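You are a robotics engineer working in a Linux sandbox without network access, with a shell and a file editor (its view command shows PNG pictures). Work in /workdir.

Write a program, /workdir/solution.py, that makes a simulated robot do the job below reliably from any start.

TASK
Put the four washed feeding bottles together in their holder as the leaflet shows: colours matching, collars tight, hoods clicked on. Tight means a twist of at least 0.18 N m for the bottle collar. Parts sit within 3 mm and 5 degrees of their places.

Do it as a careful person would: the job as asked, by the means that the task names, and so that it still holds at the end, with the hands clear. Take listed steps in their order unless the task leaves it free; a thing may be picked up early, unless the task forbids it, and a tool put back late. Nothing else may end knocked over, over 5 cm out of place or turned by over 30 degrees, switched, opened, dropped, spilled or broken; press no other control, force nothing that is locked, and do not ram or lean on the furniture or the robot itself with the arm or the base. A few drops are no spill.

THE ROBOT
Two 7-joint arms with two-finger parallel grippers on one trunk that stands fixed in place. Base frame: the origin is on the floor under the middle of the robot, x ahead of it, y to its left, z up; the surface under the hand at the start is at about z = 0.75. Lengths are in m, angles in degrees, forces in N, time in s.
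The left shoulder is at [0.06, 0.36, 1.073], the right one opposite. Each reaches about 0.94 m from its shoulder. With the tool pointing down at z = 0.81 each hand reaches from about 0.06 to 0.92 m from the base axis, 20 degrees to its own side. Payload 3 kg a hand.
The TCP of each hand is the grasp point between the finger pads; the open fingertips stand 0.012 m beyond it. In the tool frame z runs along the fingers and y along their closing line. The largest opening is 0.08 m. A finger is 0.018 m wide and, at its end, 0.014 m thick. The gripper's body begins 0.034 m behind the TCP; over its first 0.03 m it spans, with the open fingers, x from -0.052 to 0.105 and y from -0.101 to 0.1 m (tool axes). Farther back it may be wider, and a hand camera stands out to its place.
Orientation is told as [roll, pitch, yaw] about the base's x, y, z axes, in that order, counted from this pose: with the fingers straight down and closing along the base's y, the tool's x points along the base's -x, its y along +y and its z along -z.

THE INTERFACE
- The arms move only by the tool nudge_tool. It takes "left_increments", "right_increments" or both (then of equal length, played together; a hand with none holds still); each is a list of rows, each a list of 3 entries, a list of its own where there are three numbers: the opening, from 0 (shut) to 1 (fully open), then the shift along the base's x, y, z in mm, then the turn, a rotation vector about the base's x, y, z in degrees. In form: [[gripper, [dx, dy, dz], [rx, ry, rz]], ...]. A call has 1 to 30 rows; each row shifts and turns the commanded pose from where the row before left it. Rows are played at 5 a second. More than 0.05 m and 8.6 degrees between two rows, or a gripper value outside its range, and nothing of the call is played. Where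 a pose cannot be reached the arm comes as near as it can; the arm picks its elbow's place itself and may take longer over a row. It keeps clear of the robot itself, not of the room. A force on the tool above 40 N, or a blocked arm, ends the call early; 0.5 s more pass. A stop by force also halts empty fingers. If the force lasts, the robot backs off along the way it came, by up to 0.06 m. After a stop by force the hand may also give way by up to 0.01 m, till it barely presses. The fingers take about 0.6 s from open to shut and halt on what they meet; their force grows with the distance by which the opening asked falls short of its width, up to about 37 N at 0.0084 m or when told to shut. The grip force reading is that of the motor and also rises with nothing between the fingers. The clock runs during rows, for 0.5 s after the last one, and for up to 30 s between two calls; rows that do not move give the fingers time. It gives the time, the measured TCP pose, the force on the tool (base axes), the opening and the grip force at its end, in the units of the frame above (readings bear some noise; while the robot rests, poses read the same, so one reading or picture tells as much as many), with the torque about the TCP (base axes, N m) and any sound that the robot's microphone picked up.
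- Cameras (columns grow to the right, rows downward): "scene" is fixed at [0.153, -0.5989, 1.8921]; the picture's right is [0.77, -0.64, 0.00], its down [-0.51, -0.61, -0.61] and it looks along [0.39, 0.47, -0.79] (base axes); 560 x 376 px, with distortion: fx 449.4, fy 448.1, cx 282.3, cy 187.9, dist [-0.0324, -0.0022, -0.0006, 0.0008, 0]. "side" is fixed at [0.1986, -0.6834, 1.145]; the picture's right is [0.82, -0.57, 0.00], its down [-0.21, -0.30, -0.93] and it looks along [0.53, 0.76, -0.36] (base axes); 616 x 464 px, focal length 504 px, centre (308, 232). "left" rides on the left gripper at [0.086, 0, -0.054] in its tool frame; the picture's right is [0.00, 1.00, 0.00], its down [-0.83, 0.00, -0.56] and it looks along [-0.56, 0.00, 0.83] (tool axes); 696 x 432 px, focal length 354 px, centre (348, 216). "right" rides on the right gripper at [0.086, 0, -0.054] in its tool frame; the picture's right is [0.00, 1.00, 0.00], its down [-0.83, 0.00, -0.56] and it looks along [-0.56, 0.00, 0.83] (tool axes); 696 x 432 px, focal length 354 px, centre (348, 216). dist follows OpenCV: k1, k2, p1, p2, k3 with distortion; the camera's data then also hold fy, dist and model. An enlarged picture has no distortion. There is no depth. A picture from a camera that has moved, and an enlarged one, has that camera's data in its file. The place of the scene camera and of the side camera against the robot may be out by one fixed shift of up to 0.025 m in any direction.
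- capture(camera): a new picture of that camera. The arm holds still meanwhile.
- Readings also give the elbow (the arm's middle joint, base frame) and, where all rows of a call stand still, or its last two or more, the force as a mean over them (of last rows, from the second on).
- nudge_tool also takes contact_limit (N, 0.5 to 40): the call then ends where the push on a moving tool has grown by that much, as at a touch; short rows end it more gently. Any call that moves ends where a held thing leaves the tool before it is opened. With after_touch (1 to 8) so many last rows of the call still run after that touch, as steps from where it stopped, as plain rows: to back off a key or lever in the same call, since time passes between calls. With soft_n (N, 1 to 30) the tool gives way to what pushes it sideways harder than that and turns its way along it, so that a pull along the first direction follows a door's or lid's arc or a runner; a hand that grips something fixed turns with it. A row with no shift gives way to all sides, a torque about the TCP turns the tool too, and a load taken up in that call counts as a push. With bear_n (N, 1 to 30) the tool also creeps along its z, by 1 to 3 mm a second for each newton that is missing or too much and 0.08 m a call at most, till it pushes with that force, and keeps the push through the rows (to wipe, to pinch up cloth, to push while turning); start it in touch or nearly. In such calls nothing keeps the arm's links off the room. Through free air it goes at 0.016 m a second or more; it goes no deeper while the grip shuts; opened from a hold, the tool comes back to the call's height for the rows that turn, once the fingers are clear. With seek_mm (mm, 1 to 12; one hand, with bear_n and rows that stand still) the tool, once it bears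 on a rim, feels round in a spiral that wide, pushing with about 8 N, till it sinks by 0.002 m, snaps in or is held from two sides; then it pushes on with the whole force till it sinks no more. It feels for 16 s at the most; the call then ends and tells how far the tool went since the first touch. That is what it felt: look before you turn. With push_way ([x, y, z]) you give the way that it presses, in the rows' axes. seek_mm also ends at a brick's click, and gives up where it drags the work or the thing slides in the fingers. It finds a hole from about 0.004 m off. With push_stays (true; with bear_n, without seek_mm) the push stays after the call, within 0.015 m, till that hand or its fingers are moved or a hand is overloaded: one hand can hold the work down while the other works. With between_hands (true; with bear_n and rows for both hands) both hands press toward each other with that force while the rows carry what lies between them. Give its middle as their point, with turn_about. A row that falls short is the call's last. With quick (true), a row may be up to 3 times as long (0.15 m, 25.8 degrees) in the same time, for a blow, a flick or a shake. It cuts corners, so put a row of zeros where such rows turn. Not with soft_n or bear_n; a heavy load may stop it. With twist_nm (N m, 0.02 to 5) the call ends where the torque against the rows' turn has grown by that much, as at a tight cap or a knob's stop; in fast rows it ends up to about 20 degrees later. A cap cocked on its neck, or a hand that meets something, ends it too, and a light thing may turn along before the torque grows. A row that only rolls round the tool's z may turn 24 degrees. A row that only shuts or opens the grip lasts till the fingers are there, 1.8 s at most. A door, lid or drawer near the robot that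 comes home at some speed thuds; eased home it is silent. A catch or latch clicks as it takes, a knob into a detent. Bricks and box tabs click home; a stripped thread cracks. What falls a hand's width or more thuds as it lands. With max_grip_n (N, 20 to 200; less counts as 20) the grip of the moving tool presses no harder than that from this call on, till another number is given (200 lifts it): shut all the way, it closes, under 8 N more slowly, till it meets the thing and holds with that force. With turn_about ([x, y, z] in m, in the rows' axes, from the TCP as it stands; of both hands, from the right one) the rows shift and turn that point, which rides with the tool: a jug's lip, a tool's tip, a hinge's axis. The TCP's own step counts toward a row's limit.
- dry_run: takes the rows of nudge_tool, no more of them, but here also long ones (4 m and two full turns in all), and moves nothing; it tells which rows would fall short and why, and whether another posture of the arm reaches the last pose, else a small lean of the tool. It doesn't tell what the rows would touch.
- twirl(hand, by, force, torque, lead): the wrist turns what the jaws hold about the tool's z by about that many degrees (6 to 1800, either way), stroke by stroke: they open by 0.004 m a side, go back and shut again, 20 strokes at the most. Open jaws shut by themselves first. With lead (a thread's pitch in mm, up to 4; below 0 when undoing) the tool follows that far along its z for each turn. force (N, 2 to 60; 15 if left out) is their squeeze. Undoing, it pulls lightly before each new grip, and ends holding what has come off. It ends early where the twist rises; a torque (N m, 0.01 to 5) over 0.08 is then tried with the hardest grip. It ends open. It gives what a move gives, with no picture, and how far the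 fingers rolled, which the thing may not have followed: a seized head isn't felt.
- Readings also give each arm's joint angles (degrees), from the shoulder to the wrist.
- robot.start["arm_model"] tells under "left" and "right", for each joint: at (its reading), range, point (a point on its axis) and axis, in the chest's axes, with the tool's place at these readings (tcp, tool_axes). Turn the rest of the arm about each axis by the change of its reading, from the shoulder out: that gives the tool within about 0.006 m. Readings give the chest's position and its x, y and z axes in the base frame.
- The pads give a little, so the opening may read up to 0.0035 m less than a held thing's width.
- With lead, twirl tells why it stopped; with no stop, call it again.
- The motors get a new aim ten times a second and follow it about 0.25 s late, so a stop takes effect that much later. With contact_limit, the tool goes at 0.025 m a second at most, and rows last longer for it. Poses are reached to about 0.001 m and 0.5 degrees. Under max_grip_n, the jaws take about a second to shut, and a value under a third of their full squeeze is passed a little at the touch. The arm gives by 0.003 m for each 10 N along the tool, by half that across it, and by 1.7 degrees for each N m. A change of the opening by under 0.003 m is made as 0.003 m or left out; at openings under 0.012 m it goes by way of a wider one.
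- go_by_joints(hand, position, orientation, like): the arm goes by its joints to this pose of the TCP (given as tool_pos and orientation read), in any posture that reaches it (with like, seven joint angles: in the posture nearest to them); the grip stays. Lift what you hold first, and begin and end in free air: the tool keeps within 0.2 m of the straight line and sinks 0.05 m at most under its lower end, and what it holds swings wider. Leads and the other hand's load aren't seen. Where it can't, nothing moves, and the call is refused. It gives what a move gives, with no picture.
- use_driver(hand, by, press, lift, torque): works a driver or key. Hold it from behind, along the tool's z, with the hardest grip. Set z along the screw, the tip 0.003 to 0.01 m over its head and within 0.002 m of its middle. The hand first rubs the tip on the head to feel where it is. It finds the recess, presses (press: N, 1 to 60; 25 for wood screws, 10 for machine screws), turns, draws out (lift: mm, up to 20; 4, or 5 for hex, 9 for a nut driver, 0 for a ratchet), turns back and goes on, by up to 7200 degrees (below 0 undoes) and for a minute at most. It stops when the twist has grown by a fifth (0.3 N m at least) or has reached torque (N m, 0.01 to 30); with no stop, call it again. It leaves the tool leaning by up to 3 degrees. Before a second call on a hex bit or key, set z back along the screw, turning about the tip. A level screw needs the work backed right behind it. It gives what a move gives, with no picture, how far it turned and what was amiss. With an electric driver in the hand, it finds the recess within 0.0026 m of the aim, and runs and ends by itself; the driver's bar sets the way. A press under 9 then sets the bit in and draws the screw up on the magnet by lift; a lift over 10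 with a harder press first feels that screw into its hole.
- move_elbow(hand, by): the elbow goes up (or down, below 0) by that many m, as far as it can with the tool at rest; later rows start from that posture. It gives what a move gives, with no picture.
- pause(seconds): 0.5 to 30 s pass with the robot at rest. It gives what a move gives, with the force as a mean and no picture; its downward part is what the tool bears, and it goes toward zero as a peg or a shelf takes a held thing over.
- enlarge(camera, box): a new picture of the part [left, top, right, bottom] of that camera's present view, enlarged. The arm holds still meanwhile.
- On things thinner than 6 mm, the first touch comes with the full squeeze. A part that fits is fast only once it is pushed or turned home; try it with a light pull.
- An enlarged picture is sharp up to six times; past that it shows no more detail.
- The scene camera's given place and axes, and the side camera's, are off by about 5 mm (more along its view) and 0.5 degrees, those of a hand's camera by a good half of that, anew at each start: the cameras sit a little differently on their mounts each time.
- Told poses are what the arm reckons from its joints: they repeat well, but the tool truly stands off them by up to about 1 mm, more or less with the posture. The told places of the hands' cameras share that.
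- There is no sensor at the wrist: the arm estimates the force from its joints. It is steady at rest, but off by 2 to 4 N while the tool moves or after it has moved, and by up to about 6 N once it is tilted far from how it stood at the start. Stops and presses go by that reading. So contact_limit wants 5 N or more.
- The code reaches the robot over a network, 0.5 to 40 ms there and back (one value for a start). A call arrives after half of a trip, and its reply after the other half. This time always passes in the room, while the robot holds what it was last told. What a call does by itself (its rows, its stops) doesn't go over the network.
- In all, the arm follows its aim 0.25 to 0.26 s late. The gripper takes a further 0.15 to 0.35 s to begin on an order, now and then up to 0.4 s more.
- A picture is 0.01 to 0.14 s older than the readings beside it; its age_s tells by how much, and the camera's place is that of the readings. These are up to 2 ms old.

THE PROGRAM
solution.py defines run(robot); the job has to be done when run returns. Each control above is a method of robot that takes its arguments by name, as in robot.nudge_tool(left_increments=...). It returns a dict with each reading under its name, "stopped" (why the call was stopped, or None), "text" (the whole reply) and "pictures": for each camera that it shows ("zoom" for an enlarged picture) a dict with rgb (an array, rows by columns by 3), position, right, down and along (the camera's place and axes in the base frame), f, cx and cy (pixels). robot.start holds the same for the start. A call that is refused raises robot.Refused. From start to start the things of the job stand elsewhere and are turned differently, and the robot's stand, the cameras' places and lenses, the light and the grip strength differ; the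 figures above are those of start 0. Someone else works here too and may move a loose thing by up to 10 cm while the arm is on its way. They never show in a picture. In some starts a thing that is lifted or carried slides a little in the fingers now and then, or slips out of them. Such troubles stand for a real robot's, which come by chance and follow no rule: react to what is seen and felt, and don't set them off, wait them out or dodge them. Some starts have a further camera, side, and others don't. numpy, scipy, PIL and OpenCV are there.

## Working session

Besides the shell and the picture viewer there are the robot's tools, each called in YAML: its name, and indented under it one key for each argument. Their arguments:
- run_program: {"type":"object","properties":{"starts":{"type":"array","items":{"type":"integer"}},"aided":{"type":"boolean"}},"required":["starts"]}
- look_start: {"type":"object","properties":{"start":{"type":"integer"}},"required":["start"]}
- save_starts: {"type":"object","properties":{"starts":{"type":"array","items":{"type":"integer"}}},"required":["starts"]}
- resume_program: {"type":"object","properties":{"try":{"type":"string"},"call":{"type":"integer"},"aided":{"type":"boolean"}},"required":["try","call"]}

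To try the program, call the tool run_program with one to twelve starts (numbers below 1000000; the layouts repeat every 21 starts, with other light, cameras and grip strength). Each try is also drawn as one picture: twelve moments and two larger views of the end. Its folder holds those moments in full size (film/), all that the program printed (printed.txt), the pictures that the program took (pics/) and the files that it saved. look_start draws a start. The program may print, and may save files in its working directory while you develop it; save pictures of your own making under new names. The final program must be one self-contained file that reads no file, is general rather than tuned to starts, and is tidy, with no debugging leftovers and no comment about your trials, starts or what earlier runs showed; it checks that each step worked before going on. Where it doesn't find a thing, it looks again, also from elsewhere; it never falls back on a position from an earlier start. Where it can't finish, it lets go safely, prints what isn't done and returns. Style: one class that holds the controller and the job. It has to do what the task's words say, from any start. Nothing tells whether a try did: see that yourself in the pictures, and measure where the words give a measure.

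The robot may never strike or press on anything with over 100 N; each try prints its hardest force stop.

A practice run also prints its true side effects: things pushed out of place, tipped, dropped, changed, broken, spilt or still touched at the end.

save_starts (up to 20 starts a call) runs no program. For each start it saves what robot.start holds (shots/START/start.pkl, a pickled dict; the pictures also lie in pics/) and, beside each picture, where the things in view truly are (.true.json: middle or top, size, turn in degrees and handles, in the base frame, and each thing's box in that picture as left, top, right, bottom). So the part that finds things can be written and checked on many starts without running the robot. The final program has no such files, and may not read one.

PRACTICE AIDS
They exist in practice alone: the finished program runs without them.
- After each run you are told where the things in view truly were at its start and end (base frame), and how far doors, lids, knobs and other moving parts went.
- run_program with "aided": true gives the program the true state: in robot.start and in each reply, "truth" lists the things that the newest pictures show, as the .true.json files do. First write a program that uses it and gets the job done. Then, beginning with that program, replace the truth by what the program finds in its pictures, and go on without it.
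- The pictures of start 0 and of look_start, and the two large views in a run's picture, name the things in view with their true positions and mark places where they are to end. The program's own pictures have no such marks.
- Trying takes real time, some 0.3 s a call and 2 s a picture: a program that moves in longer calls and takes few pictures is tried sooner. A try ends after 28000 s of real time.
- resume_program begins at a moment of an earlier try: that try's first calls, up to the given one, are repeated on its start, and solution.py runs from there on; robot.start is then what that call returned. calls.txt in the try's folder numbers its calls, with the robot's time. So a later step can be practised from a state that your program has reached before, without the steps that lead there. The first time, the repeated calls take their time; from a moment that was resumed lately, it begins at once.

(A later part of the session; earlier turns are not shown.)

```bash
cd /workdir && cat src/b_vision.py
```

```text
TABLE, MAT, PLATE = .750, .758, .760        # heights of the table top, the mats and the holder's plate
BLOCK_TOP, BLOCK_PITCH = .826, .08          # height and spacing of the drying blocks
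RING_PITCH = .0782                          # spacing of the holder's rings
LEAFLET = .416, .31, np.radians(60)         # its width, length and lean
COLOURS = ('pink', 'blue', 'yellow', 'green')
TINTS = {'tube': 'white', 'teat': 'amber'}  # the parts that fit any bottle
CAMERA = np.array([.086, 0, -.054])         # the hand camera's place and line of sight in the tool frame
SIGHT = np.array([-.563, 0, .826])

# Every part is round: its section as (radius, height) in mm, and the tilts at which it may be found.
SECTIONS = {
    'ring': [(26, 0), (29.2, 0), (29.3, 24), (26, 24)],
    'bottle': [(0, 0), (23, 0), (24.9, 2.5), (24.9, 87.2), (23.9, 89.4), (18.5, 96), (18.5, 112), (14.8, 112), (14.8, 96),
               (22.9, 86), (22.9, 2), (0, 2)],
    'tube': [(0, 0), (4, 0), (4, 60), (12, 60), (14.5, 66), (17.5, 66), (17.5, 69), (7.5, 69), (7.5, 80.6), (6, 82), (0, 82)],
    'teat': [(0, 0), (18, 0), (18, 2.9), (12.5, 2.9), (12.5, 16.2), (11.6, 18), (5.8, 24.2), (5.3, 26), (5.7, 33),
             (4.7, 35.2), (2.3, 36.8), (0, 37.5)],
    'collar': [(0, 0), (24.6, 0), (24.6, 13), (21.6, 13), (21.6, 18.7), (20.6, 20), (13, 20), (13, 1), (0, 1)],
    'hood': [(22.5, 0), (24.3, 0), (24.3, 27), (16.3, 44.8), (13.2, 46.7), (0, 46.7), (0, 45), (15, 44), (22.5, 27)],
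}
TILTS = {'bottle': [0, 20, 45, 65, 90, 180], 'tube': [0, 78], 'teat': [0, 22, 112], 'collar': [0, 15, 90, 180],
         'hood': [0, 15, 90, 115, 180]}
LYING = {'bottle': 90, 'tube': 78, 'teat': 112, 'collar': 90, 'hood': 90}
FLOORS = {('ring', 0): [PLATE], ('tube', 0): [TABLE, MAT, MAT + 8 * MM], ('tube', 78): [TABLE, MAT]}

# Edges of a finger pad that the hand camera sees: both ends in mm from the pad's middle, and the way outward.
PAD_EDGES = [((9, 2, 9.1), (9, 8, 9.1), (0, 0, 1)), ((9, 9.25, -4), (9, 9.25, 7), (0, 1, 0)),
             ((-8.8, 3, -5.7), (-8.8, 7.5, -5.7), (-1, 0, 0)), ((-7, 8.4, -5.7), (6, 8.4, -5.7), (0, 1, 0))]

# For each colour: its range of hue, its least saturation, and the mix of L, a, b and chroma that is higher
# on such a part than around it.
PALETTE = {'pink': (310, 376, .15, (0, 1, -.3, 0)), 'blue': (200, 275, .13, (0, 0, -1, 0)),
           'green': (68, 160, .17, (0, -1, 0, 0)), 'yellow': (35, 62, .4, (0, -.3, 1, 0)),
           'amber': (27, 46, .38, (0, .5, 1, 0)), 'white': (0, 0, .25, (.45, 0, 0, -.3))}


def make_shape(section):
    corners = np.array(section, float) * MM
    sides = np.roll(corners, -1, 0) - corners
    solid = np.zeros((int(corners[:, 1].max() * 1e4) + 21, int(corners[:, 0].max() * 1e4) + 11), np.uint8)
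    cv2.fillPoly(solid, [np.round(corners * 1e4 + [0, 10]).astype(np.int32)], 1)
    body = np.zeros((600, 300), np.uint8)
    cv2.fillPoly(body, [np.round(corners / MM + [0, 200]).astype(np.int32)], 1)
    body = np.maximum.accumulate(body[:, ::-1], 1)[:, ::-1]
    gap = cv2.distanceTransform(1 - body, cv2.DIST_L2, 5) - cv2.distanceTransform(body.copy(), cv2.DIST_L2, 5)
    return Record(corners=corners, sides=sides, normals=unit(np.c_[sides[:, 1], -sides[:, 0]]), gap=gap * MM,
                  solid=cv2.erode(solid, np.ones((5, 5), np.uint8)) > 0, radius=corners[:, 0].max(),
                  height=corners[:, 1].max(), probes={})


SHAPES = {kind: make_shape(section) for kind, section in SECTIONS.items()}


def make_part(kind, colour, base, axis=UP):
    return Record(kind=kind, colour=colour, p=np.array(base, float), a=unit(axis), squash=np.eye(3), quality=0.)


def make_box(centre, axes, half):
    points = centre + lattice(-np.array(half), half, 7) @ axes
    return Record(kind='box', p=np.array(centre), axes=axes, half=np.array(half), points=points)


def lattice(low, high, count=2):
    """Evenly spaced points that fill a box; by default its corners."""
    return np.array(np.meshgrid(*np.linspace(low, high, count).T)).reshape(3, -1).T


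def without(things, parts):
    return [thing for thing in things if all(thing is not part for part in parts)]


def middle(part):
    return part.p + part.a * SHAPES[part.kind].height / 2


def depth_below(kind, a):
    """How far a part with this axis reaches down from its base point."""
    r, z = SHAPES[kind].corners.T
    return np.max(r * np.hypot(a[..., :1], a[..., 1:2]) - z * a[..., 2:], axis=-1)


def gap_to(part, points):
    """Distance of points from the surface of a part or box, below zero inside it."""
    d = points - part.p
    if part.kind == 'box':
        beyond = np.abs(d @ part.axes.T) - part.half
        return np.linalg.norm(np.maximum(beyond, 0), axis=-1) + np.minimum(beyond.max(-1), 0)
    z = d @ part.a
    r = np.sqrt(np.maximum(np.einsum('...i,...i', d, d) - z * z, 0))
    return SHAPES[part.kind].gap[np.clip(z / MM + 200.5, 0, 599).astype(int), np.minimum(r / MM + .5, 299).astype(int)]


def pierces(shape, points, ways, steps):
    """Whether rays in a part's own frame pass through its material."""
    Q = points[:, None] + ways[:, None] * steps[..., None]
    r = np.minimum(np.hypot(Q[..., 0], Q[..., 1]) * 1e4, shape.solid.shape[1] - 1).astype(int)
    return shape.solid[np.clip(Q[..., 2] * 1e4 + 10, 0, shape.solid.shape[0] - 1).astype(int), r].any(1)


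def contour(shape, out, up, spacing):
    """The edges of a shape seen from (out, 0, up): points, tangents, normals, and which lie on its silhouette."""
    rows = []
    for (r, z), side, before, after in zip(shape.corners, shape.sides, np.roll(shape.normals, 1, 0), shape.normals):
        count = int(2 * np.pi * r / spacing)
        angle = (np.arange(count) + .5) * 2 * np.pi / max(count, 1)
        lit0, lit1 = (n[0] * (out * np.cos(angle) - r) + n[1] * (up - z) > 0 for n in (before, after))
        rim = (lit0 != lit1) & (before[0] * after[1] > before[1] * after[0])
        keep = rim | (lit0 & lit1 & (before @ after < .8))
        rows.append(np.broadcast_arrays(r, z, angle[keep], *unit(before + after), 0, rim[keep]))
        grazing = (after[0] * r - after[1] * (up - z)) / (after[0] * out + 1e-12)
        if after[0] > .05 and abs(grazing) < 1:
            count = round(np.linalg.norm(side) / spacing)
            s = (np.arange(count) + .5) / max(count, 1)
            rows += [np.broadcast_arrays(r + s * side[0], z + s * side[1], sign * np.arccos(grazing), *after, 1, 1)
                     for sign in (1, -1)]
    r, z, angle, nr, nz, straight, rim = np.hstack(rows)
    c, s = np.cos(angle), np.sin(angle)
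    P, N = np.c_[r * c, r * s, z], np.c_[nr * c, nr * s, nz]
    T = np.where(straight[:, None] > 0, np.c_[-nz * c, -nz * s, nr], np.c_[-s, c, 0 * c])
    ways = unit([out, 0, up] - P)
    steps = np.r_[np.arange(.8, 6, .7), np.arange(6, 30, 1.5), np.arange(30, 1e3 * shape.height + 25, 3)] * MM
    seen = ~pierces(shape, P, ways, steps)
    P, T, N, ways = P[seen], T[seen], N[seen], ways[seen]
    outward = unit(np.cross(T, ways))
    return P, outward * np.sign(np.sum(outward * N, 1))[:, None], T, (rim[seen] > 0) & ~pierces(shape, P, -ways, steps)


def facing(a, to_eye):
    """Axes of a part with z along a and x toward the eye, as rows."""
    x = unit(to_eye - np.sum(to_eye * a, -1, keepdims=True) * a + 1e-9)
    return np.stack([x, np.cross(a, x), a], -2)


def outline(part, eye, spacing):
    """The part's edges as seen from the eye, in the base frame."""
    axes = facing(part.a, eye - part.p)
    out, _, up = axes @ (eye - part.p)
    P, N, T, silhouette = contour(SHAPES[part.kind], out, up, spacing)
    return part.p + P @ axes @ part.squash, N @ axes, T @ axes, silhouette


def hidden(points, eye, parts):
    """Which points lie behind one of the parts or boxes."""
    behind, ways, far = np.zeros(len(points), bool), unit(eye - points), np.linalg.norm(eye - points, axis=1)
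    for part in parts:
        if part.kind == 'box':
            ends = [(k * part.half - (points - part.p) @ part.axes.T) / (ways @ part.axes.T + 1e-9) for k in (-1, 1)]
            behind |= np.maximum(np.min(ends, 0).max(1), MM) < np.minimum(np.max(ends, 0).min(1), far)
            continue
        shape, to_part = SHAPES[part.kind], middle(part) - points
        along, size = np.sum(to_part * ways, 1), np.hypot(shape.radius, shape.height / 2)
        near = (np.linalg.norm(to_part - along[:, None] * ways, axis=1) < size) & (along > -size) & (along < far + size)
        if near.any():
            axes = np.vstack([across(part.a), part.a]).T
            steps = np.clip(along[near, None] + np.arange(-size, size, 1.5 * MM), 1.5 * MM, far[near, None])
            behind[near] |= pierces(shape, (points[near] - part.p) @ axes, ways[near] @ axes, steps)
    return behind


def make_view(picture, lens, tool, opening):
    """A picture of a hand camera, with the colour balance and mounting error in lens, taken at this tool pose."""
    rgb = picture['rgb']
    if picture.get('dist') is not None:
        K = np.array([[picture['f'], 0, picture['cx']], [0, picture.get('fy', picture['f']), picture['cy']], [0, 0, 1]])
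        rgb = cv2.undistort(rgb, K, np.array(picture['dist']), None, K + np.diag([0, K[0, 0] - K[1, 1], 0]))
    view = Record(rgb=rgb, lens=lens, tool=tool, opening=opening, f=picture['f'], told=np.array(picture['position']),
                  centre=np.array([picture['cx'], picture['cy']]) - .5,
                  told_axes=turn(rotvec(np.array([picture['right'], picture['down'], picture['along']]))))
    develop(view)
    return view


def develop(view):
    """Work out what follows from a view's picture and lens."""
    rgb = cv2.GaussianBlur(view.rgb.astype(np.float32) / 255 * view.lens.gain.astype(np.float32), (0, 0), .8).clip(0, 1)
    view.lab, view.hsv, view.tint = cv2.cvtColor(rgb, cv2.COLOR_RGB2Lab), cv2.cvtColor(rgb, cv2.COLOR_RGB2HSV), [None]
    aim(view)
    view.clear = np.zeros(rgb.shape[:2], np.uint8)
    view.clear[3:-3, 3:-3] = 1
    for sign in (1, -1):
        pad = lattice([-11, -.5, -11], [11, 15.5, 14])
        for finger in (pad, np.vstack([lattice([-11, 8, -9], [11, 16, -8]), lattice([-12, 8, -34], [12, 29, -27])])):
            points = (finger * MM + [0, view.opening / 2, 0]) * [1, sign, 1]
            blot(view.clear, view, view.tool[0] + points @ view.tool[1].T)


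def aim(view):
    view.eye = view.told + view.lens.shift @ view.told_axes
    view.axes = turn(-view.lens.twist) @ view.told_axes


def project(view, points):
    Q = (points - view.eye) @ view.axes.T
    return Q[..., :2] / np.maximum(Q[..., 2:], .01) * view.f + view.centre


def blot(mask, view, points):
    ahead = points[(points - view.eye) @ view.axes[2] > .02]
    if len(ahead):
        cv2.fillConvexPoly(mask, cv2.convexHull(np.round(project(view, ahead)).astype(np.int32)), 0)


def sample(image, pixels, smooth=cv2.INTER_NEAREST):
    """The image's values at these pixels, zero outside it."""
    flat = pixels.reshape(-1, 2).astype(np.float32)
    padded = np.vstack([flat, np.zeros((-len(flat) % 1024 + 1024, 2), np.float32)]).reshape(-1, 1024, 2)
    values = cv2.remap(image, padded, None, smooth).reshape(-1, *image.shape[2:])
    return values[:len(flat)].reshape(pixels.shape[:-1] + image.shape[2:])


def colour_map(view, colour):
    """For each pixel: the colour's strength, and whether its hue and saturation fit."""
    if view.tint[0] != colour:
        low, high, least, mix = PALETTE[colour]
        hue, saturation, _ = cv2.split(view.hsv)
        strength = np.dstack([view.lab, np.hypot(view.lab[..., 1], view.lab[..., 2])]) @ np.float32(mix)
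        fits = ((hue - low) % 360 < high - low) & (saturation > least) if high else saturation < least
        view.tint = colour, np.dstack([strength, fits.astype(np.float32)])
    return view.tint[1]


def unexplained(view, parts):
    """Mask of the pixels that show neither the fingers nor one of the parts or boxes."""
    mask = view.clear.copy()
    angle = np.linspace(0, 2 * np.pi, 16, endpoint=False)
    for part in parts:
        if part.kind == 'box':
            blot(mask, view, part.points)
            continue
        circle = np.c_[np.cos(angle), np.sin(angle)] @ across(part.a)
        rims = [part.p + z * part.a + r * circle for r, z in SHAPES[part.kind].corners]
        for first, second in zip(rims, rims[1:]):
            blot(mask, view, np.vstack([first, second]))
    return mask


def probes(shape, elevation, distance):
    """Pairs of points just inside and outside a shape's silhouette, counted from its middle."""
    if (elevation, distance) not in shape.probes:
        angle, far = np.radians(elevation * 8 + 4), .1 * 1.5 ** distance
        P, N, _, silhouette = contour(shape, far * np.sin(angle), far * np.cos(angle) + shape.height / 2, 2 * MM)
        pick = np.flatnonzero(silhouette)
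        pick = pick[np.linspace(0, len(pick) - 1, 48).astype(int)]
        P = P[pick] - UP * shape.height / 2
        shape.probes[elevation, distance] = np.float32(np.vstack([P - 2 * MM * N[pick], P + 2 * MM * N[pick]]))
    return shape.probes[elevation, distance]


def match(kind, colour, views, masks, middles, axes):
    """For rows of poses: how well a silhouette of that colour shows there, from 0 to 1."""
    total, seen = np.zeros(len(middles)), np.full(len(middles), .25)
    for view, mask in zip(views, masks):
        image = np.dstack([colour_map(view, colour), mask.astype(np.float32)])
        to_eye = view.eye - middles
        far = np.linalg.norm(to_eye, axis=1)
        pixels = project(view, middles)
        inside = np.all(np.abs(pixels - view.centre) < view.centre + 10, 1)
        elevation = np.minimum(np.degrees(np.arccos(np.clip(np.sum(to_eye * axes, 1) / far, -1, 1))) // 8, 21)
        group = np.where(inside, elevation * 10 + np.round(np.log(far / .1) / np.log(1.5)).clip(0, 5), -1).astype(int)
        for key in np.unique(group[inside]):
            rows = group == key
            Q = probes(SHAPES[kind], *divmod(key, 10)) @ np.float32(facing(axes[rows], to_eye[rows]) @ view.axes.T)
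            Q -= np.float32(to_eye[rows] @ view.axes.T)[:, None]
            inner, outer = np.split(sample(image, Q[..., :2] / Q[..., 2:] * view.f + np.float32(view.centre)), 2, 1)
            visible = inner[..., 2] * outer[..., 2]
            total[rows] += np.mean(visible * inner[..., 1] * np.clip((inner[..., 0] - outer[..., 0]) / 10, 0, 1), 1)
            seen[rows] += np.mean(visible, 1)
    return total / seen


def grid(centre, reach, step):
    x, y = (np.arange(-r, r + step / 2, step) for r in np.broadcast_to(reach, 2))
    return np.stack(np.meshgrid(x + centre[0], y + centre[1], indexing='ij'), -1)


def at_height(xy, z):
    return np.concatenate([xy, np.full(xy.shape[:-1] + (1,), z)], -1)


def mosaic(views, masks, images, points):
    """The mean over the views of what their images show at these points, and how many views see each."""
    total = count = 0
    for view, mask, image in zip(views, masks, images):
        values = sample(np.dstack([image * mask, mask]).astype(np.float32), project(view, points))
< truncated lines 285-368 >
...), .3, 1)
    best = np.argmax(sure * peak ** .3 * np.exp(-.5 * (place / spread) ** 2), 1)[:, None]
    return np.take_along_axis(place, best, 1)[:, 0], np.take_along_axis(sure, best, 1)[:, 0]


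def best_shift(view, colour, pixels, normals, reach, inset):
    """The shift of a silhouette in the picture, within reach (pixels), at which it best meets its colour."""
    shifts = grid((0, 0), reach, max(1., inset / 2)).reshape(-1, 1, 2)
    inner, outer = (sample(colour_map(view, colour), pixels + shifts + k * inset * normals) for k in (-1, 1))
    scores = np.mean(inner[..., 1] * np.clip((inner[..., 0] - outer[..., 0]) / 12, 0, 1), 1)
    scores *= 1 - .1 * np.sum(shifts[:, 0] ** 2, 1) / reach ** 2
    near = np.linalg.norm(shifts[:, 0] - shifts[scores.argmax(), 0], axis=1) < 2 * inset
    weights = near * np.maximum(scores - .9 * scores.max(), 0) + 1e-9
    return weights @ shifts[:, 0] / weights.sum(), scores.max()


def measure(view, colour, points, outward, tangents, silhouette, spread, reach=0.):
    """Edge equations of model points in a view: the way that each would move its edge, the offset (m) and a weight."""
    pixels = project(view, points)
    scale = view.f / ((points - view.eye) @ view.axes[2])
    normals = unit(project(view, points + tangents * 1e-4) - pixels)[:, ::-1] * [1, -1]
    normals *= np.sign(np.sum((project(view, points + outward * 1e-4) - pixels) * normals, 1))[:, None]
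    ways = normals @ view.axes[:2] - np.outer(np.sum(normals * (pixels - view.centre), 1) / view.f, view.axes[2])
    if reach:
        edge = slice(None, None, 1 + silhouette.sum() // 80)
        shift, score = best_shift(view, colour, pixels[silhouette][edge], normals[silhouette][edge],
                                  reach * scale.mean(), 1.6 * MM * scale.mean())
        return ways, normals @ shift / scale, np.full(len(points), score ** 3)
    width = max(spread * scale.mean(), .8)
    offsets, sure = edge_offsets(view, colour, pixels, normals, silhouette, width)
    return ways, offsets / scale, sure / (1 + (offsets / width) ** 2) ** 2


def pad_edges(view):
    """Edges of the black finger pads, which mark the tool frame in the picture."""
    rows = [[(point * MM + [0, view.opening / 2, 0]) * mirror, np.multiply(outward, mirror), unit(np.subtract(b, a)) * mirror]
            for a, b, outward in PAD_EDGES for point in np.linspace(a, b, 12) for mirror in ([1, 1, 1], [1, -1, 1])]
    points, outward, tangents = np.swapaxes(rows, 0, 1) @ view.tool[1].T
    return view.tool[0] + points, outward, tangents, np.zeros(len(points), bool)


def visible_edges(part, view, others):
    """The part's edges that neither the fingers nor other things hide, or None if too few show."""
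    far, size = np.linalg.norm(view.eye - middle(part)), SHAPES[part.kind].radius + SHAPES[part.kind].height
    if np.any(np.abs(project(view, middle(part)) - view.centre) > view.centre + view.f * size / far):
        return None
    edges = outline(part, view.eye, max(MM, far / 150))
    keep = sample(view.clear, project(view, edges[0])) > 0
    keep &= ~hidden(edges[0], view.eye, without(others, [part]))
    return [column[keep] for column in edges] if edges[3][keep].sum() >= 10 else None


def shift_parts(parts, shift, twist, pivot):
    for part in parts:
        part.p, part.a = pivot + shift + turn(twist) @ (part.p - pivot), turn(twist) @ part.a


def fit(groups, views, around=(), reach=0., doubt=(30, 30, 30, 40, 40, 40), frame=None, lenses=()):
    """Move each rigid group of parts till its edges meet those in the views; correct the given lenses as well.

    reach is how far off the groups may be at first. doubt tells the errors to expect in their place (mm) and
    turn (degrees), in the base axes about their middles, or else in the frame, which is a place and its axes.
    """
    count, parts = len(groups), sum(groups, [])
    pivots = [frame[0] if frame else np.mean([middle(part) for part in group], 0) for group in groups]
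    firm = np.kron(np.eye(2), frame[1] if frame else np.eye(3)) / np.r_[np.multiply(doubt[:3], MM), np.radians(doubt[3:])]
    stiffness = block_diag(*[firm @ firm.T] * count, *[np.diag([.005 ** -2] * 3 + [.005 ** -2] * 3)] * len(lenses))
    moved = np.concatenate([np.zeros(6 * count)] + [np.r_[lens.shift, lens.twist] for lens in lenses])
    for stage in [[(reach, 2.5), (.6 * reach, 2.5)]] * bool(reach) + [[(0, 1.5), (0, 1)], [(0, .7), (0, .5), (0, .35), (0, .35)]]:
        sightings = [(view, i, part, visible_edges(part, view, [*parts, *around]))
                     for view in views for i in range(count) for part in groups[i]]
        sightings += [(view, None, None, pad_edges(view)) for view in views if lenses]
        sightings = [sighting for sighting in sightings if sighting[3]]
        for coarse, spread in stage:
            H, g, support = stiffness.copy(), -stiffness @ moved, {id(part): np.zeros(2) for part in parts}
            for view, i, part, edges in sightings:
                ways, offsets, weights = measure(view, part and part.colour, *edges, spread * MM, coarse * bool(part))
                J = np.zeros((len(ways), len(moved) // 6, 6))
                if part:
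                    J[:, i] = np.c_[ways, np.cross(edges[0] - pivots[i], ways)]
                    support[id(part)] += np.sum(weights * (.5 + .5 * edges[3])), np.sum(.5 + .5 * edges[3])
                for k in [k for k, lens in enumerate(lenses) if lens is view.lens]:
                    J[:, count + k] = -np.c_[ways @ view.axes.T, np.cross(edges[0] - view.eye, ways) @ view.axes.T]
                J, weights = J.reshape(len(ways), -1), weights / np.sum((edges[0] - view.eye) ** 2 * 1e-4, 1)
                H += J.T @ (J * weights[:, None])
                g += J.T @ (weights * offsets)
            step = np.linalg.solve(H, g).reshape(-1, 2, 3)
            moved += step.ravel()
            for view, i, part, edges in sightings:
                if part:
                    edges[0] = pivots[i] + step[i, 0] + (edges[0] - pivots[i]) @ turn(step[i, 1]).T
            for i in range(count):
                shift_parts(groups[i], *step[i], pivots[i])
                pivots[i] = pivots[i] + step[i, 0]
            for lens, (shift, twist) in zip(lenses, moved.reshape(-1, 2, 3)[count:].copy()):
                lens.shift, lens.twist = shift, twist
            for view in views:
                aim(view)
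    for part in parts:
        part.quality = support[id(part)][0] / (support[id(part)][1] + 5)


def refine(part, views, around, reach, doubt):
    """Fit one part, starting from several tilts as well as from its own pose."""
    half, others = SHAPES[part.kind].height / 2, without(around, [part])
    axes = [part.a, part.a, *unit(part.a + np.vstack([across(part.a), -across(part.a)]) * min(.33, .006 / half))]
    trials = [make_part(part.kind, part.colour, middle(part) - a * half, a) for a in axes + [UP] * int(part.a[2] > .8)]
    for trial in trials:
        fit([[trial]], views, others, reach * (trial is not trials[0]), doubt)
    best = max(trials, key=lambda trial: trial.quality + .05 * (trial.a[2] > .9995) + .02 * (trial is trials[0]))
    part.p, part.a, part.quality = best.p, best.a, best.quality


def fit_held(hold, view):
    """The part between the pads as the view shows it. It may have slid or swung there, but not across the pads."""
    (p, R), trials = view.tool, []
    for reach, slide, swing in [(0, 0, 0)] + [(3, slide, swing) for slide in (0, 4, 9) for swing in (0, -.13, .13)]:
        flat = R @ turn([0, swing, 0]) * [1, 0, 1]
        part = make_part(hold.kind, hold.colour, p + flat @ (hold.p - slide * MM * UP @ R), flat @ hold.a)
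        if hold.grip.ask:
            part.squash = np.eye(3) - max(1 - view.opening / hold.grip.width, 0) * np.outer(R[:, 1], R[:, 1])
        fit([[part]], [view], (), reach * MM, (3, .4, 3, 1, 6, 1), (p, R))
        trials.append((part.quality - np.linalg.norm(middle(part) - p - R @ middle(hold)) / .1, part))
    return max(trials, key=lambda trial: trial[0])[1]


def shows(part, views, around):
    """Whether the part's silhouette shows in the views at its supposed place. Most of a tube may be hidden."""
    masks = [unexplained(view, [thing for thing in around if thing is not part and
                                np.linalg.norm(view.eye - thing.p) < np.linalg.norm(view.eye - part.p)]) for view in views]
    return match(part.kind, part.colour, views, masks, middle(part)[None], part.a[None])[0] > (.2 if part.kind == 'tube' else .47)


def row_of_rings(found):
    """The feet of the four rings, from the parts found for each colour; None unless three of them agree."""
    best, most, anchors = None, 2, [(k, part.p[:2]) for k, parts in enumerate(found) for part in parts]
    for (i, first), (j, second) in permutations(anchors, 2):
        row = first + np.outer(np.arange(4) - i, unit((second - first) * (j - i))) * RING_PITCH
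        count = sum(max(0, 1 - (np.linalg.norm(place - row[k]) / .02) ** 2) for k, place in anchors)
        if count > most:
            best, most = at_height(row, PLATE), count
    return best


def balance(views):
    """Colour gains that make the whitest things in these views neutral."""
    pixels = np.vstack([view.rgb[::4, ::4].reshape(-1, 3) for view in views]).astype(float)
    pixels = pixels[pixels.max(1) < 250]
    white = np.median(pixels[pixels.min(1) >= np.percentile(pixels.min(1), 97)], 0)
    return white.mean() / white


def pad_shift(views):
    """Roughly how far the camera of these views sits from its told place, by where the black pads show."""
    view, light = views[0], np.log(np.mean([view.lab[..., 0] for view in views], 0) + 5)
    (points, outward, _, _), best = pad_edges(view), np.zeros(3)
    for step in (1.2 * MM, .3 * MM):
        shifts = best + step * np.stack(np.meshgrid(*map(np.arange, (-7, -7, -14), (8, 8, 15))), -1).reshape(-1, 1, 3)
        inner, outer = (sample(light, project(view, points + k * (step + .3 * MM) * outward - shifts @ view.axes))
                        for k in (-1, 1))
        best = shifts[np.mean(np.clip(outer - inner, 0, .8) - .1 * inner, 1).argmax(), 0]
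    return view.lens.shift + best


def leaflet_corners(x, y, yaw):
    """Corners of the leaflet's face, for rows of places of its lower edge."""
    width, length, lean = LEAFLET
    foot, back, left = at_height(np.stack([x, y], -1), TABLE), heading(yaw), heading(yaw + np.pi / 2) * width / 2
    rise = length * (back * np.cos(lean) + UP * np.sin(lean))
    return np.stack([foot + left, foot - left, foot - left + rise, foot + left + rise], -2)


def find_leaflet(views, holder):
    """The leaflet on its stand behind the holder, as a box."""
    best, span = np.r_[holder[:2] + [.23, 0], 0], np.array([.11, .16, .4])
    for _ in range(3):
        places = lattice(best - span, best + span, 15)
        corners, scores = leaflet_corners(*places.T), 0
        sides = np.roll(corners, -1, 1) - corners
        edges = (corners + np.linspace(.04, .8, 10)[:, None, None, None] * sides)[:, :, [0, 1, 3]]
        inward = unit(np.roll(sides, -1, 1))[:, [0, 1, 3]] * (3 * MM + span[0] / 14)
        for view in views:
            image = np.dstack([colour_map(view, 'white'), view.clear.astype(np.float32)])
            inner, outer = (sample(image, project(view, edges + k * inward)) for k in (1, -1))
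            paper = inner[..., 1] * np.clip((inner[..., 0] - outer[..., 0]) / 12, 0, 1)
            scores += np.sum(inner[..., 2] * outer[..., 2] * (paper - .3), (0, 2))
        best, span = places[scores.argmax()], span / 3
    corners = leaflet_corners(*best)
    axes = unit([corners[1] - corners[0], corners[3] - corners[0]])
    axes = np.vstack([axes, np.cross(*axes)])
    return make_box(corners.mean(0) - .06 * axes[2], axes, (LEAFLET[0] / 2, LEAFLET[1] / 2, .06))


def find_holes(views, masks, centre, reach):
    """Places that may be drying blocks, told by the dark hole in the grey top of each."""
    holes = []
    for view in views:
        size = 1 + 2 * int(view.f * 7 * MM / (view.eye[2] - BLOCK_TOP))
        top = cv2.morphologyEx(view.lab[..., 0], cv2.MORPH_CLOSE, np.ones((size, size), np.uint8))
        holes.append((view.lab[..., 0] < .55 * top) & (top > 15))
    xy = grid(centre, reach, MM * 1.5)
    share, seen = mosaic(views, masks, holes, at_height(xy, BLOCK_TOP))
    score, found = (cv2.blur(share, (4, 4)) - cv2.blur(share, (13, 13))) * (seen > 1.5), []
    while score.max() > .4:
        found.append(xy.reshape(-1, 2)[score.argmax()])
        score[np.linalg.norm(xy - found[-1], axis=2) < .02] = 0
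    return found


def row_of_blocks(places):
    """The drying blocks as boxes: the row of four that meets most of these places, or all such rows."""
    rows, places = [], at_height(np.reshape(places, (-1, 2)), (MAT + BLOCK_TOP) / 2)
    for first, second in permutations(places, 2):
        way, steps = unit(second - first), np.linalg.norm(second - first) / BLOCK_PITCH
        if steps > .5 and abs(steps - round(steps)) < .06:
            for lead in range(4 - round(steps)):
                row = first + np.outer(np.arange(4) - lead, way) * BLOCK_PITCH
                rows.append((np.sum(np.linalg.norm(row[:, None] - places, axis=2).min(1) < 6 * MM), row, way))
    blocks, most = [], max([row[0] for row in rows], default=0)
    for count, row, way in rows:
        for place in row:
            if count == most and all(gap_to(block, place) > 0 for block in blocks):
                blocks.append(make_box(place, np.array([way, np.cross(UP, way), UP]), (.012, .012, BLOCK_TOP - place[2])))
    return blocks


def map_floor(views, masks, centre):
    """A map of the table that tells bare wood from mats and whatever else is not."""
    wood = [(np.abs(view.hsv[..., 0] - 35) < 13) & (view.hsv[..., 1] > .17) for view in views]
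    xy = grid(centre, (.4, .75), 2 * MM)
    share, seen = mosaic(views, [cv2.erode(mask, np.ones((7, 7))) for mask in masks], wood, at_height(xy, TABLE + 4 * MM))
    nearest = ndimage.distance_transform_edt(seen < .5, return_distances=False, return_indices=True)
    bare = ndimage.binary_opening(share[tuple(nearest)] > .5, iterations=2)
    patches = ndimage.label(ndimage.binary_opening(~bare, iterations=4))[0]
    covered = ndimage.binary_dilation((patches > 0) & (np.bincount(patches.ravel())[patches] > 2500))
    return Record(xy=xy, bare=bare & (seen > .5), height=np.where(covered, MAT, TABLE))


def floor_under(floor, points):
    cells = np.clip((points[..., :2] - floor.xy[0, 0]) / (2 * MM) + .5, 0, np.array(floor.height.shape) - 1).astype(int)
    return floor.height[cells[..., 0], cells[..., 1]]


def holder_base(rings):
    """The plate under the rings, as a box."""
    row = unit((rings[0].p - rings[-1].p) * [1, 1, 0])
    centre = at_height(np.mean([ring.p[:2] for ring in rings], 0), TABLE + 5 * MM)
    return make_box(centre, np.array([np.cross(row, UP), row, UP]), (.04, .153, .005))
```

```bash
cd /workdir && sed -n 1,430p src/d_job.py
```

```text
# Camera places of the survey, counted from the holder's middle: ahead, to the hand's side, tool yaw and pitch.
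TOUR = [(-.14, .16, 0, 22), (-.14, .38, 0, 22), (.03, .28, 90, 22), (.19, .38, 180, 30), (.17, .14, 180, 30)]
STILL = [0, 0, 0], [0, 0, 0]
TIGHT = .18                                 # the least twist of a collar, in N m
TRIES = 10                                  # so many goes without progress, and the job is given up


class BottleAssembly:
    """Puts the feeding bottles together. A step that fails raises RuntimeError; the table is then surveyed anew."""

    def __init__(self, robot):
        self.robot, self.state = robot, robot.start
        self.arms = {hand: make_arm(robot.start, hand) for hand in SIDE}
        self.lenses = {hand: Record(gain=np.ones(3), shift=np.zeros(3), twist=np.zeros(3)) for hand in SIDE}
        self.asked = {hand: robot.start[hand + '_gripper_width'] for hand in SIDE}
        self.held = dict.fromkeys(SIDE)     # a part with its place in the tool frame
        self.level = set()                  # hands in the posture for holding a bottle from the side
        self.mounted = {colour: [] for colour in COLOURS}
        self.screwed, self.tight, self.clicked = set(), set(), set()
        self.slid = np.zeros((2, 3))        # how far the hands have slid and turned the holder
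        self.stacks, self.loose, self.fixtures, self.blocks, self.floor = {}, [], [], [], None
        self.holes, self.failed, self.heard, self.tours = [], [], '', 0

    # ---- moving

    def call(self, control, **arguments):
        self.state = getattr(self.robot, control)(**arguments)
        self.heard += str(self.state.get('heard') or '')
        return self.state['stopped']

    def pose(self, hand):
        R = Rotation.from_euler('xyz', self.state[hand + '_orientation'], degrees=True).as_matrix() @ DOWNWARD
        return np.array(self.state[hand + '_tool_pos']), R

    def rows(self, hand, steps):
        opening = float(np.clip(self.asked[hand] / .08, 0, 1))
        return {hand + '_increments': [[opening, [*map(float, shift)], [*map(float, twist)]] for shift, twist in steps]}

    def play(self, hand, steps, **options):
        """Play steps of a shift (mm) and a turn (degrees); gives the reason if they were stopped."""
        for first in range(0, len(steps), 30):
            stopped = self.call('nudge_tool', **self.rows(hand, steps[first:first + 30]), **options)
            if stopped:
                return stopped

    def steps(self, hand, poses, length, angle=8):
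        """Steps of at most this length and angle that lead the hand from pose to pose, with a halt at each."""
        steps = []
        for start, end in zip([self.pose(hand), *poses], poses):
            p, R = glide(self.arms[hand], start, end, 100)
            count = 99 * max(np.linalg.norm(p[1:] - p[:-1], axis=1).max() / length, angle_between(R[1:], R[:-1]).max() / angle)
            p, R = glide(self.arms[hand], start, end, int(count) + 2)
            steps += [*zip(np.diff(p, axis=0) / MM, np.degrees(rotvec(R[1:] @ R[:-1].swapaxes(1, 2)))), STILL]
        return steps

    def reaches(self, hand, poses):
        return 'every row is in reach' in self.robot.dry_run(**self.rows(hand, self.steps(hand, poses, .2, 30)))['text']

    def move(self, hand, *poses, length=.04, **options):
        """Go straight from pose to pose; tells whether the last was reached without touching anything."""
        for _ in range(3):
            stopped = self.play(hand, self.steps(hand, poses, length), **options)
            if not (stopped and 'left the tool' in stopped and self.held[hand]):
                break
            self.check_held(hand, self.look(hand))
            poses = poses[-1:] if len(poses) == 1 else self.route(hand, *poses[-1])
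        if stopped and not options:
            raise RuntimeError(f'the {hand} hand was {stopped}')
        return not stopped

    def settle(self, hand, p, R):
        """Take out what is left between a pose and the hand, unless the arm can't get there."""
        self.move(hand, (p, R))
        now = self.pose(hand)
        if np.linalg.norm(now[0] - p) > 3 * MM or angle_between(now[1], R) > 2:
            self.failed.append((hand, p, R))
            raise RuntimeError(f'the {hand} hand does not reach {p.round(3)}')

    def route(self, hand, p, R):
        """Poses that lead up, across and down to a pose, as low as things allow."""
        start, hold = self.pose(hand), self.held[hand]
        balls = np.vstack([hand_balls(hold.grip.width if hold else self.asked[hand], hold), wrist_balls()])
        for height in [*np.arange(min(start[0][2], p[2]), 1.14, .02), 1.05]:
            corners = [(at_height(place[:2], max(place[2], height)), axes) for place, axes in (start, (p, R))]
            centres = placed(balls, *glide(self.arms[hand], *corners, 40))
            if clearance(centres, balls[:, 3], self.things()).min() > .02 and centres[..., 2].min() > MAT + .03:
                break
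        return corners + [(p, R)]

    def travel(self, hand, p, R):
        self.move(hand, *self.route(hand, p, R))
        self.settle(hand, p, R)

    def rise(self, hand, by):
        p, R = self.pose(hand)
        self.move(hand, (p + by * UP, R), length=.02)

    def grip(self, hand, opening):
        """Ask for an opening and wait for it; gives the width that the fingers have then."""
        self.asked[hand] = opening
        for _ in range(4):
            if not self.play(hand, [STILL] * 3) and self.state[hand + '_gripper_width'] > opening - 1.5 * MM:
                break
        return self.state[hand + '_gripper_width']

    def change_posture(self, hand, p, R, seed=None):
        """Go by the joints to a pose; tells whether the arm found a way there."""
        joints = np.degrees(inverse(self.arms[hand], p[None], R[None], seed)[0][0])
        orientation = Rotation.from_matrix(R @ DOWNWARD).as_euler('xyz', degrees=True)
        with suppress(self.robot.Refused):
            if self.call('go_by_joints', hand=hand, position=p.tolist(), orientation=orientation.tolist(), like=joints.tolist()):
                raise RuntimeError(f'the {hand} arm was {self.state["stopped"]}')
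            return True

    def line_up(self, hand, p, R):
        """Go high over a pose, in a posture from which the arm comes down to it; tells whether that worked."""
        arm, tops = self.arms[hand], at_height(np.tile(p[:2], (4, 1)), np.linspace(1.08, p[2] + .12, 4)[:, None])
        route = self.route(hand, at_height(p[:2], p[2] + .2), R)
        if self.reaches(hand, route):
            self.move(hand, *route)
            posture = np.radians(self.state[hand + '_joint angles']) + np.eye(7)[0] * arm.side * bearing(arm, p)
            now, best = (strain(arm, p[None], R[None], self.things(), seed)[0] for seed in (posture, None))
            if now <= best + 1 and self.reaches(hand, [(p, R)]):
                return True
        else:
            self.rise(hand, max(1.08 - self.pose(hand)[0][2], 0))
        top = tops[inverse(arm, tops, np.tile(R, (4, 1, 1)))[1].argmax()]
        if not self.change_posture(hand, top, R):
            self.park(hand)
            if not self.change_posture(hand, top, R):
                return False
        return self.reaches(hand, [(p, R)])

    def twisted(self, hand, angle=35):
        """Whether the upper arm has rolled so far that the elbow may swing out."""
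        return abs(self.state[hand + '_joint angles'][2]) > angle

    def park(self, hand):
        """Take the hand out of the way, with the arm in its plain posture."""
        p, R, now = PARK * [1, SIDE[hand], 1], tool_axes(0), self.pose(hand)
        high = at_height(now[0][:2], max(now[0][2], 1.07))
        self.asked[hand] = .08 if not self.held[hand] else self.asked[hand]
        if hand in self.level or self.twisted(hand):
            self.move(hand, (high, now[1]), (high - .06 * now[1][:, 2] * [1, 1, 0] * (hand in self.level), now[1]))
            self.change_posture(hand, p, R)
            self.level.discard(hand)
        if np.linalg.norm(self.pose(hand)[0] - p) > .01:
            self.move(hand, (high, now[1]), (p, R))
        if self.twisted(hand, 8):
            self.change_posture(hand, p, R)

    def give_turn(self, hand):
        """Leave the table to this hand."""
        self.park(OTHER[hand])
        if hand in self.level or self.twisted(hand):
            self.park(hand)

    # ---- seeing

    def look(self, hand):
        self.play(hand, [STILL])
        picture = self.robot.capture(camera=hand)['pictures'][hand]
        return make_view(picture, self.lenses[hand], self.pose(hand), self.state[hand + '_gripper_width'])

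    def view_from(self, hand, eye, yaw, pitch):
        """Take a picture with the camera at this place, or as near to it as the arm reaches."""
        arm, R = self.arms[hand], tool_axes(yaw, pitch)
        places = eye - R @ CAMERA - np.outer(np.arange(0, .3, .02), heading(bearing(arm, eye)))
        reached = inverse(arm, places, np.tile(R, (len(places), 1, 1)))[1]
        self.move(hand, (places[reached.argmax()], R))
        return self.look(hand)

    def rings(self):
        return [stack[0] for stack in self.stacks.values()]

    def centre(self):
        return np.mean([ring.p for ring in self.rings()], 0)

    def things(self):
        return self.loose + self.fixtures + sum(self.stacks.values(), []) + ([holder_base(self.rings())] if self.stacks else [])

    def locate_holder(self, views):
        """Find the rings, or the bottles that stand in them; tells whether that worked."""
        masks, area = [view.clear for view in views], (self.centre(), .25) if self.stacks else ((.65, .03), (.3, .4))
        row = row_of_rings([search('bottle' if self.mounted[colour] else 'ring', colour, views, masks, *area) for colour in COLOURS])
        if row is not None:
            self.stacks = {colour: stack_up(make_part('ring', colour, foot), self.mounted[colour])
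                           for colour, foot in zip(COLOURS, row)}
        return row is not None

    def find_holder(self):
        views = []
        self.park('right')
        self.park('left')
        for x, y in (.5, .05), (.6, -.05), (.6, .2), (.42, 0):
            views.append(self.view_from('left', np.array([x, y, 1.2]), 0, 12))
            self.calibrate(views)
            if self.locate_holder(views):
                return
        raise RuntimeError('the holder is not to be seen')

    def calibrate(self, views):
        """Set the colour balance and the rough place of the camera that took these views."""
        views[0].lens.gain, views[0].lens.shift = balance(views), pad_shift(views)
        for view in views:
            develop(view)

    def tour(self):
        """Pictures of the table from both hands, each time from somewhat different places."""
        views, random = [], np.random.default_rng(self.tours)
        for hand in sorted(SIDE, key=lambda hand: -self.pose(hand)[0][0]):
            self.give_turn(hand)
            self.rise(hand, max(1.05 - self.pose(hand)[0][2], 0))
            for ahead, aside, yaw, pitch in TOUR:
                eye = at_height(self.centre()[:2] + [ahead, aside * SIDE[hand]], 1.12)
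                eye += random.uniform([-.05, -.06, 0], [.02, .07, .08]) * (self.tours > 0)
                views.append(self.view_from(hand, eye, -SIDE[hand] * yaw, pitch))
            if not self.tours:
                self.calibrate(views[-len(TOUR):])
        self.tours += 1
        return views

    def wanted(self):
        """Kind and colour of each part that is neither mounted nor known to lie on the table."""
        wanted = [(kind, TINTS.get(kind, colour)) for kind in ('bottle', 'collar', 'hood', 'teat', 'tube')
                  for colour in COLOURS if kind not in self.mounted[colour]]
        for part in self.loose:
            wanted.remove((part.kind, part.colour))
        return wanted

    def locate_parts(self, views, kinds, thorough):
        """Search the table and the tops of the bottles for wanted parts. Of rival sightings the clearest counts."""
        known, wanted, found = self.things(), self.wanted(), []
        masks = [unexplained(view, known) for view in views]
        for kind, colour in sorted({pair for pair in wanted if pair[0] in kinds}):
            tilts = TILTS[kind] if thorough or kind == 'tube' else [0]
            found += search(kind, colour, views, masks, self.centre() + [.02, 0, 0], (.32, .57), tilts,
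                            wanted.count((kind, colour)) + 1, known)
            perches = [self.seat(kind, place).p for place in self.places_for(kind, colour) if self.tours > 1]
            perches += [at_height(block.p[:2], BLOCK_TOP - .06) for block in self.blocks if kind == 'tube']
            found += search_perched(kind, colour, views, [view.clear for view in views], perches)
        found = [part for part in found if part.score > .45]
        for part in found:
            fit([[part]], views, known, 4 * MM, (9, 9, 9, 20, 20, 20))
        for part in sorted(found, key=lambda part: -part.quality * part.score * (1 if part.a[2] > .9 else .7)):
            if (part.kind, part.colour) in self.wanted() and not any(overlap(part, other) for other in self.loose):
                if part.quality < .5:
                    refine(part, views, self.things(), 4 * MM, (9, 9, 9, 20, 20, 20))
                if part.quality > (.27 if thorough or part.score > .8 else .38):
                    self.loose.append(part)

    def locate_fixtures(self, views):
        """The leaflet, the drying blocks, and bounds for the hands on both sides of the table."""
        centre = self.centre()
        walls = [make_box(centre + [0, side * .72, .5], np.eye(3), (1, .1, .5)) for side in (1, -1)]
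        self.fixtures = [find_leaflet(views, centre), *walls]
        self.holes += find_holes(views, [unexplained(view, self.things()) for view in views], centre, (.3, .5))
        standing = [part.p[:2] for part in self.loose if part.kind == 'tube' and part.a[2] > .95]
        self.blocks = row_of_blocks(self.holes + standing)
        self.fixtures += self.blocks

    def survey(self):
        """Look over the whole table and work out where everything is."""
        def holder_shows():
            parts = sum(self.stacks.values(), [])
            fit([parts], views, self.things(), 8 * MM, (9, 9, .02, .02, .02, 4), lenses=lenses)
            return max(part.quality for part in parts) > .3

        if not self.stacks:
            self.find_holder()
        views, lenses = self.tour(), list(self.lenses.values())
        if not (holder_shows() or self.locate_holder(views) and holder_shows()):
            self.stacks = {}
            raise RuntimeError('the holder is not where it was')
        for colour, stack in self.stacks.items():
            if self.mounted[colour] and colour not in self.screwed and not shows(stack[-1], views, self.things()):
                del stack[-1], self.mounted[colour][-1]
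        self.loose = [part for part in self.loose if shows(part, views, self.things())]
        fit([[part] for part in self.loose], views, self.things(), 0, (3, 3, 1, 2, 2, 2), lenses=lenses)
        self.loose = [part for part in self.loose if part.quality > .35]
        for kinds, thorough in (['bottle'], False), (STEPS, False), (STEPS, True):
            self.locate_fixtures(views)
            self.locate_parts(views, kinds, thorough)
            fit([[part] for part in self.loose + self.rings()], views, self.things(), 0, (3, 3, 1, 2, 2, 2), lenses=lenses)
        self.locate_fixtures(views)
        self.floor = map_floor(views, [unexplained(view, self.things()) for view in views], self.centre())
        self.square_rings()
        for part in self.loose:
            for colour in self.places_for(part.kind, part.colour):
                if self.sits_right(part, colour) and (part.kind != 'hood' or colour in self.clicked):
                    self.count_in(part, colour)

    def square_rings(self):
        """Set the rings upright on the plate again, in one evenly spaced row."""
        centre, way = self.centre(), unit((self.rings()[-1].p - self.rings()[0].p) * [1, 1, 0])
        for k, ring in enumerate(self.rings()):
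            ring.p, ring.a = at_height((centre + (k - 1.5) * RING_PITCH * way)[:2], PLATE), UP

    def follow_holder(self, views, reach, around=()):
        """Fit the holder as a whole, with what stands in it; tells whether it shows there."""
        parts, trials = sum(self.stacks.values(), []), []
        for coarse, doubt in (0, 1), (reach, 9):
            trial = [make_part(part.kind, part.colour, part.p, part.a) for part in parts]
            fit([trial], views, [*self.loose, *self.fixtures, *around], coarse, (doubt, doubt, .02, .02, .02, doubt / 2))
            trials.append(trial)
        stayed, moved = (sum(part.quality for part in trial) for trial in trials)
        for part, fitted in zip(parts, trials[int(moved > 1.1 * stayed + .2)]):
            vars(part).update(vars(fitted))
        return max(part.quality for part in parts) > .17

    def follow_stack(self, colour, view, around=()):
        """Fit the holder, then one bottle in its ring with all that is mounted on it."""
        if not self.follow_holder([view], 3 * MM, around):
            raise RuntimeError('the holder is not where it was')
        ring, *parts = self.stacks[colour]
        if parts:
            fit([parts], [view], self.things() + list(around), 0, (2, 2, .02, .02, .02, .02))
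        return (parts or [ring])[0].p

    def check_held(self, hand, view):
        """Measure how the part sits in the hand; gives it in the base frame."""
        (p, R), hold = view.tool, self.held[hand]
        part = fit_held(hold, view)
        unfelt = self.state[hand + '_grasp_force'] < 2 and part.quality < .45
        if unfelt or not fits(hold.grip, view.opening):
            self.held[hand] = None
            raise RuntimeError(f'the {hold.kind} is not in the {hand} hand')
        if part.quality > .25:
            hold.p, hold.a = (part.p - p) @ R, part.a @ R
        return make_part(hold.kind, hold.colour, p + R @ hold.p, R @ hold.a)

    # ---- planning

    def options(self, hand, holds, goal, things, R=DOWNWARD):
        """Tool poses among these things at which the holds meet the goal, and their costs."""
        own = [goal] + [part for stack in self.stacks.values() for part in stack
                        if np.linalg.norm((stack[0].p - goal.p)[:2]) < .02]
        p, R, cost = approaches(self.arms[hand], holds, goal, without(things, own), own, self.floor, R)
        for failed_hand, place, axes in self.failed:
            near = np.linalg.norm((p - place)[..., :2], axis=2) < .02
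            cost += 4 * (failed_hand == hand) * near * (np.sum(R * axes, (2, 3)) > 1 + 2 * np.cos(np.radians(40)))
        return p, R, cost

    def hold_costs(self, goal, things=None):
        """For each hand and each way to hold the part: what it costs to be at the goal."""
        return np.array([self.options(hand, HOLDS[goal.kind], goal, things or self.things())[2].min(1) for hand in SIDE])

    def seat(self, kind, colour):
        """The part as it is to be let go on a bottle or in its ring."""
        foot = self.stacks[colour][kind != 'bottle'].p
        return make_part(kind, TINTS.get(kind, colour), at_height(foot[:2], PLATE + SEATS[kind] + THREAD * (kind == 'collar')))

    def places_for(self, kind, colour):
        """The colours of the places that are ready for such a part."""
        return [place for place in COLOURS if len(self.mounted[place]) == STEPS.index(kind) and TINTS.get(kind, place) == colour]

    def sits_right(self, part, colour):
        return np.linalg.norm(part.p - self.seat(part.kind, colour).p) < 4 * MM and tilt_of(part.a) < 6

    def count_in(self, part, colour):
        """Note that a loose part has become mounted."""
        self.loose = without(self.loose, [part])
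        self.stacks[colour].append(self.seat(part.kind, colour))
        self.mounted[colour].append(part.kind)

    def resting_place(self, part, first, last=0., avoid=()):
        """A place on the table that the part can be moved to and on from: the cost of both moves, the part as it
        rests there, and the hold costs of the first move. first and last are those where it is and has to go."""
        things = without(self.things(), [part]) + list(avoid)
        shape, best = SHAPES[part.kind], (np.inf, None, None)
        for spot in free_spots(self.floor, things, np.array([.5, self.centre()[1], TABLE]), np.hypot(shape.radius, shape.height / 2)):
            toward = bearing(self.arms['left' if spot[1] > self.centre()[1] - .05 else 'right'], spot) + np.pi
            rests = [(LYING[part.kind], toward + angle) for angle in (0, .9, -.9)]
            for tilt, angle in rests if part.kind == 'tube' else [(0, 0)] + rests * int(part.a[2] < .5):
                rest = resting(part, spot, tilt, angle)
                there = self.hold_costs(rest)
                total = np.min(first + there) + np.min(there + last) + 2 * (tilt > 0)
                if total < best[0]:
                    best = total, rest, first + there
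            if best[0] < np.min(first) + 10:
                break
        return best

    # ---- handling

    def hover(self, hand, hold, goal, lift, look):
        """Bring the hand over the best pose for the goal, look, and follow until it is there; gives that pose.
        look takes a view and gives the goal as it is then known."""
        for attempt in range(4):
            now = self.pose(hand)
            p, R, cost = (column[0] for column in self.options(hand, [hold], goal, self.things(), now[1] if attempt else DOWNWARD))
            turned, shifted = angle_between(R, now[1]), np.linalg.norm(p + lift * UP - now[0], axis=1)
            if attempt and turned[0] < 4 and shifted[0] < 3 * MM:
                return p[0], R[0]
            cost += turned / 200 + .7 * attempt * (np.arange(len(R)) > 0)
            for best in np.argsort(cost)[:np.sum(cost < np.inf)]:
                if attempt and turned[best] < 6 and shifted[best] < .012:
                    return p[best], R[best]
                plain = tilt_of(-R[best][:, 2]) < 20 or attempt and turned[best] < 10
                if (plain and self.reaches(hand, self.route(hand, p[best] + lift * UP, R[best]) + [(p[best], R[best])])
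                        or self.line_up(hand, p[best], R[best])):
                    break
                self.failed.append((hand, p[best], R[best]))
            else:
                self.failed.append((hand, *now))
                raise RuntimeError(f'the {hand} hand has no room at the {goal.colour} {goal.kind}')
            self.travel(hand, p[best] + lift * UP, R[best])
            goal = look(self.look(hand))
        raise RuntimeError(f'the {goal.colour} {goal.kind} does not keep its place')

    def descend(self, hand, p, R, length=3 * MM):
        """Go down gently to a pose; gives how far above it the hand touched something.
        The force reading may jump by itself, so a touch counts once it comes again at the same height."""
        above = np.inf
        for _ in range(3):
            reached = self.move(hand, (p, R), length=length, contact_limit=7)
            before, above = above, self.pose(hand)[0][2] - p[2]
            if reached or not 2.5 * MM < above < before - 2 * MM:
                break
        return above

    def close_on(self, part, costs):
        """Look closely at a part, come down on it and grip it by the cheapest hand and hold; gives those."""
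        def look(view):
            refine(part, [view], self.things(), 5 * MM, (6, 6, .7, 5, 5, 5))
            if part.quality < (.17 if part.kind == 'tube' else .3):
                self.failed.append((hand, *view.tool))
                raise RuntimeError(f'the {part.colour} {part.kind} is not where it was')
            return part
```

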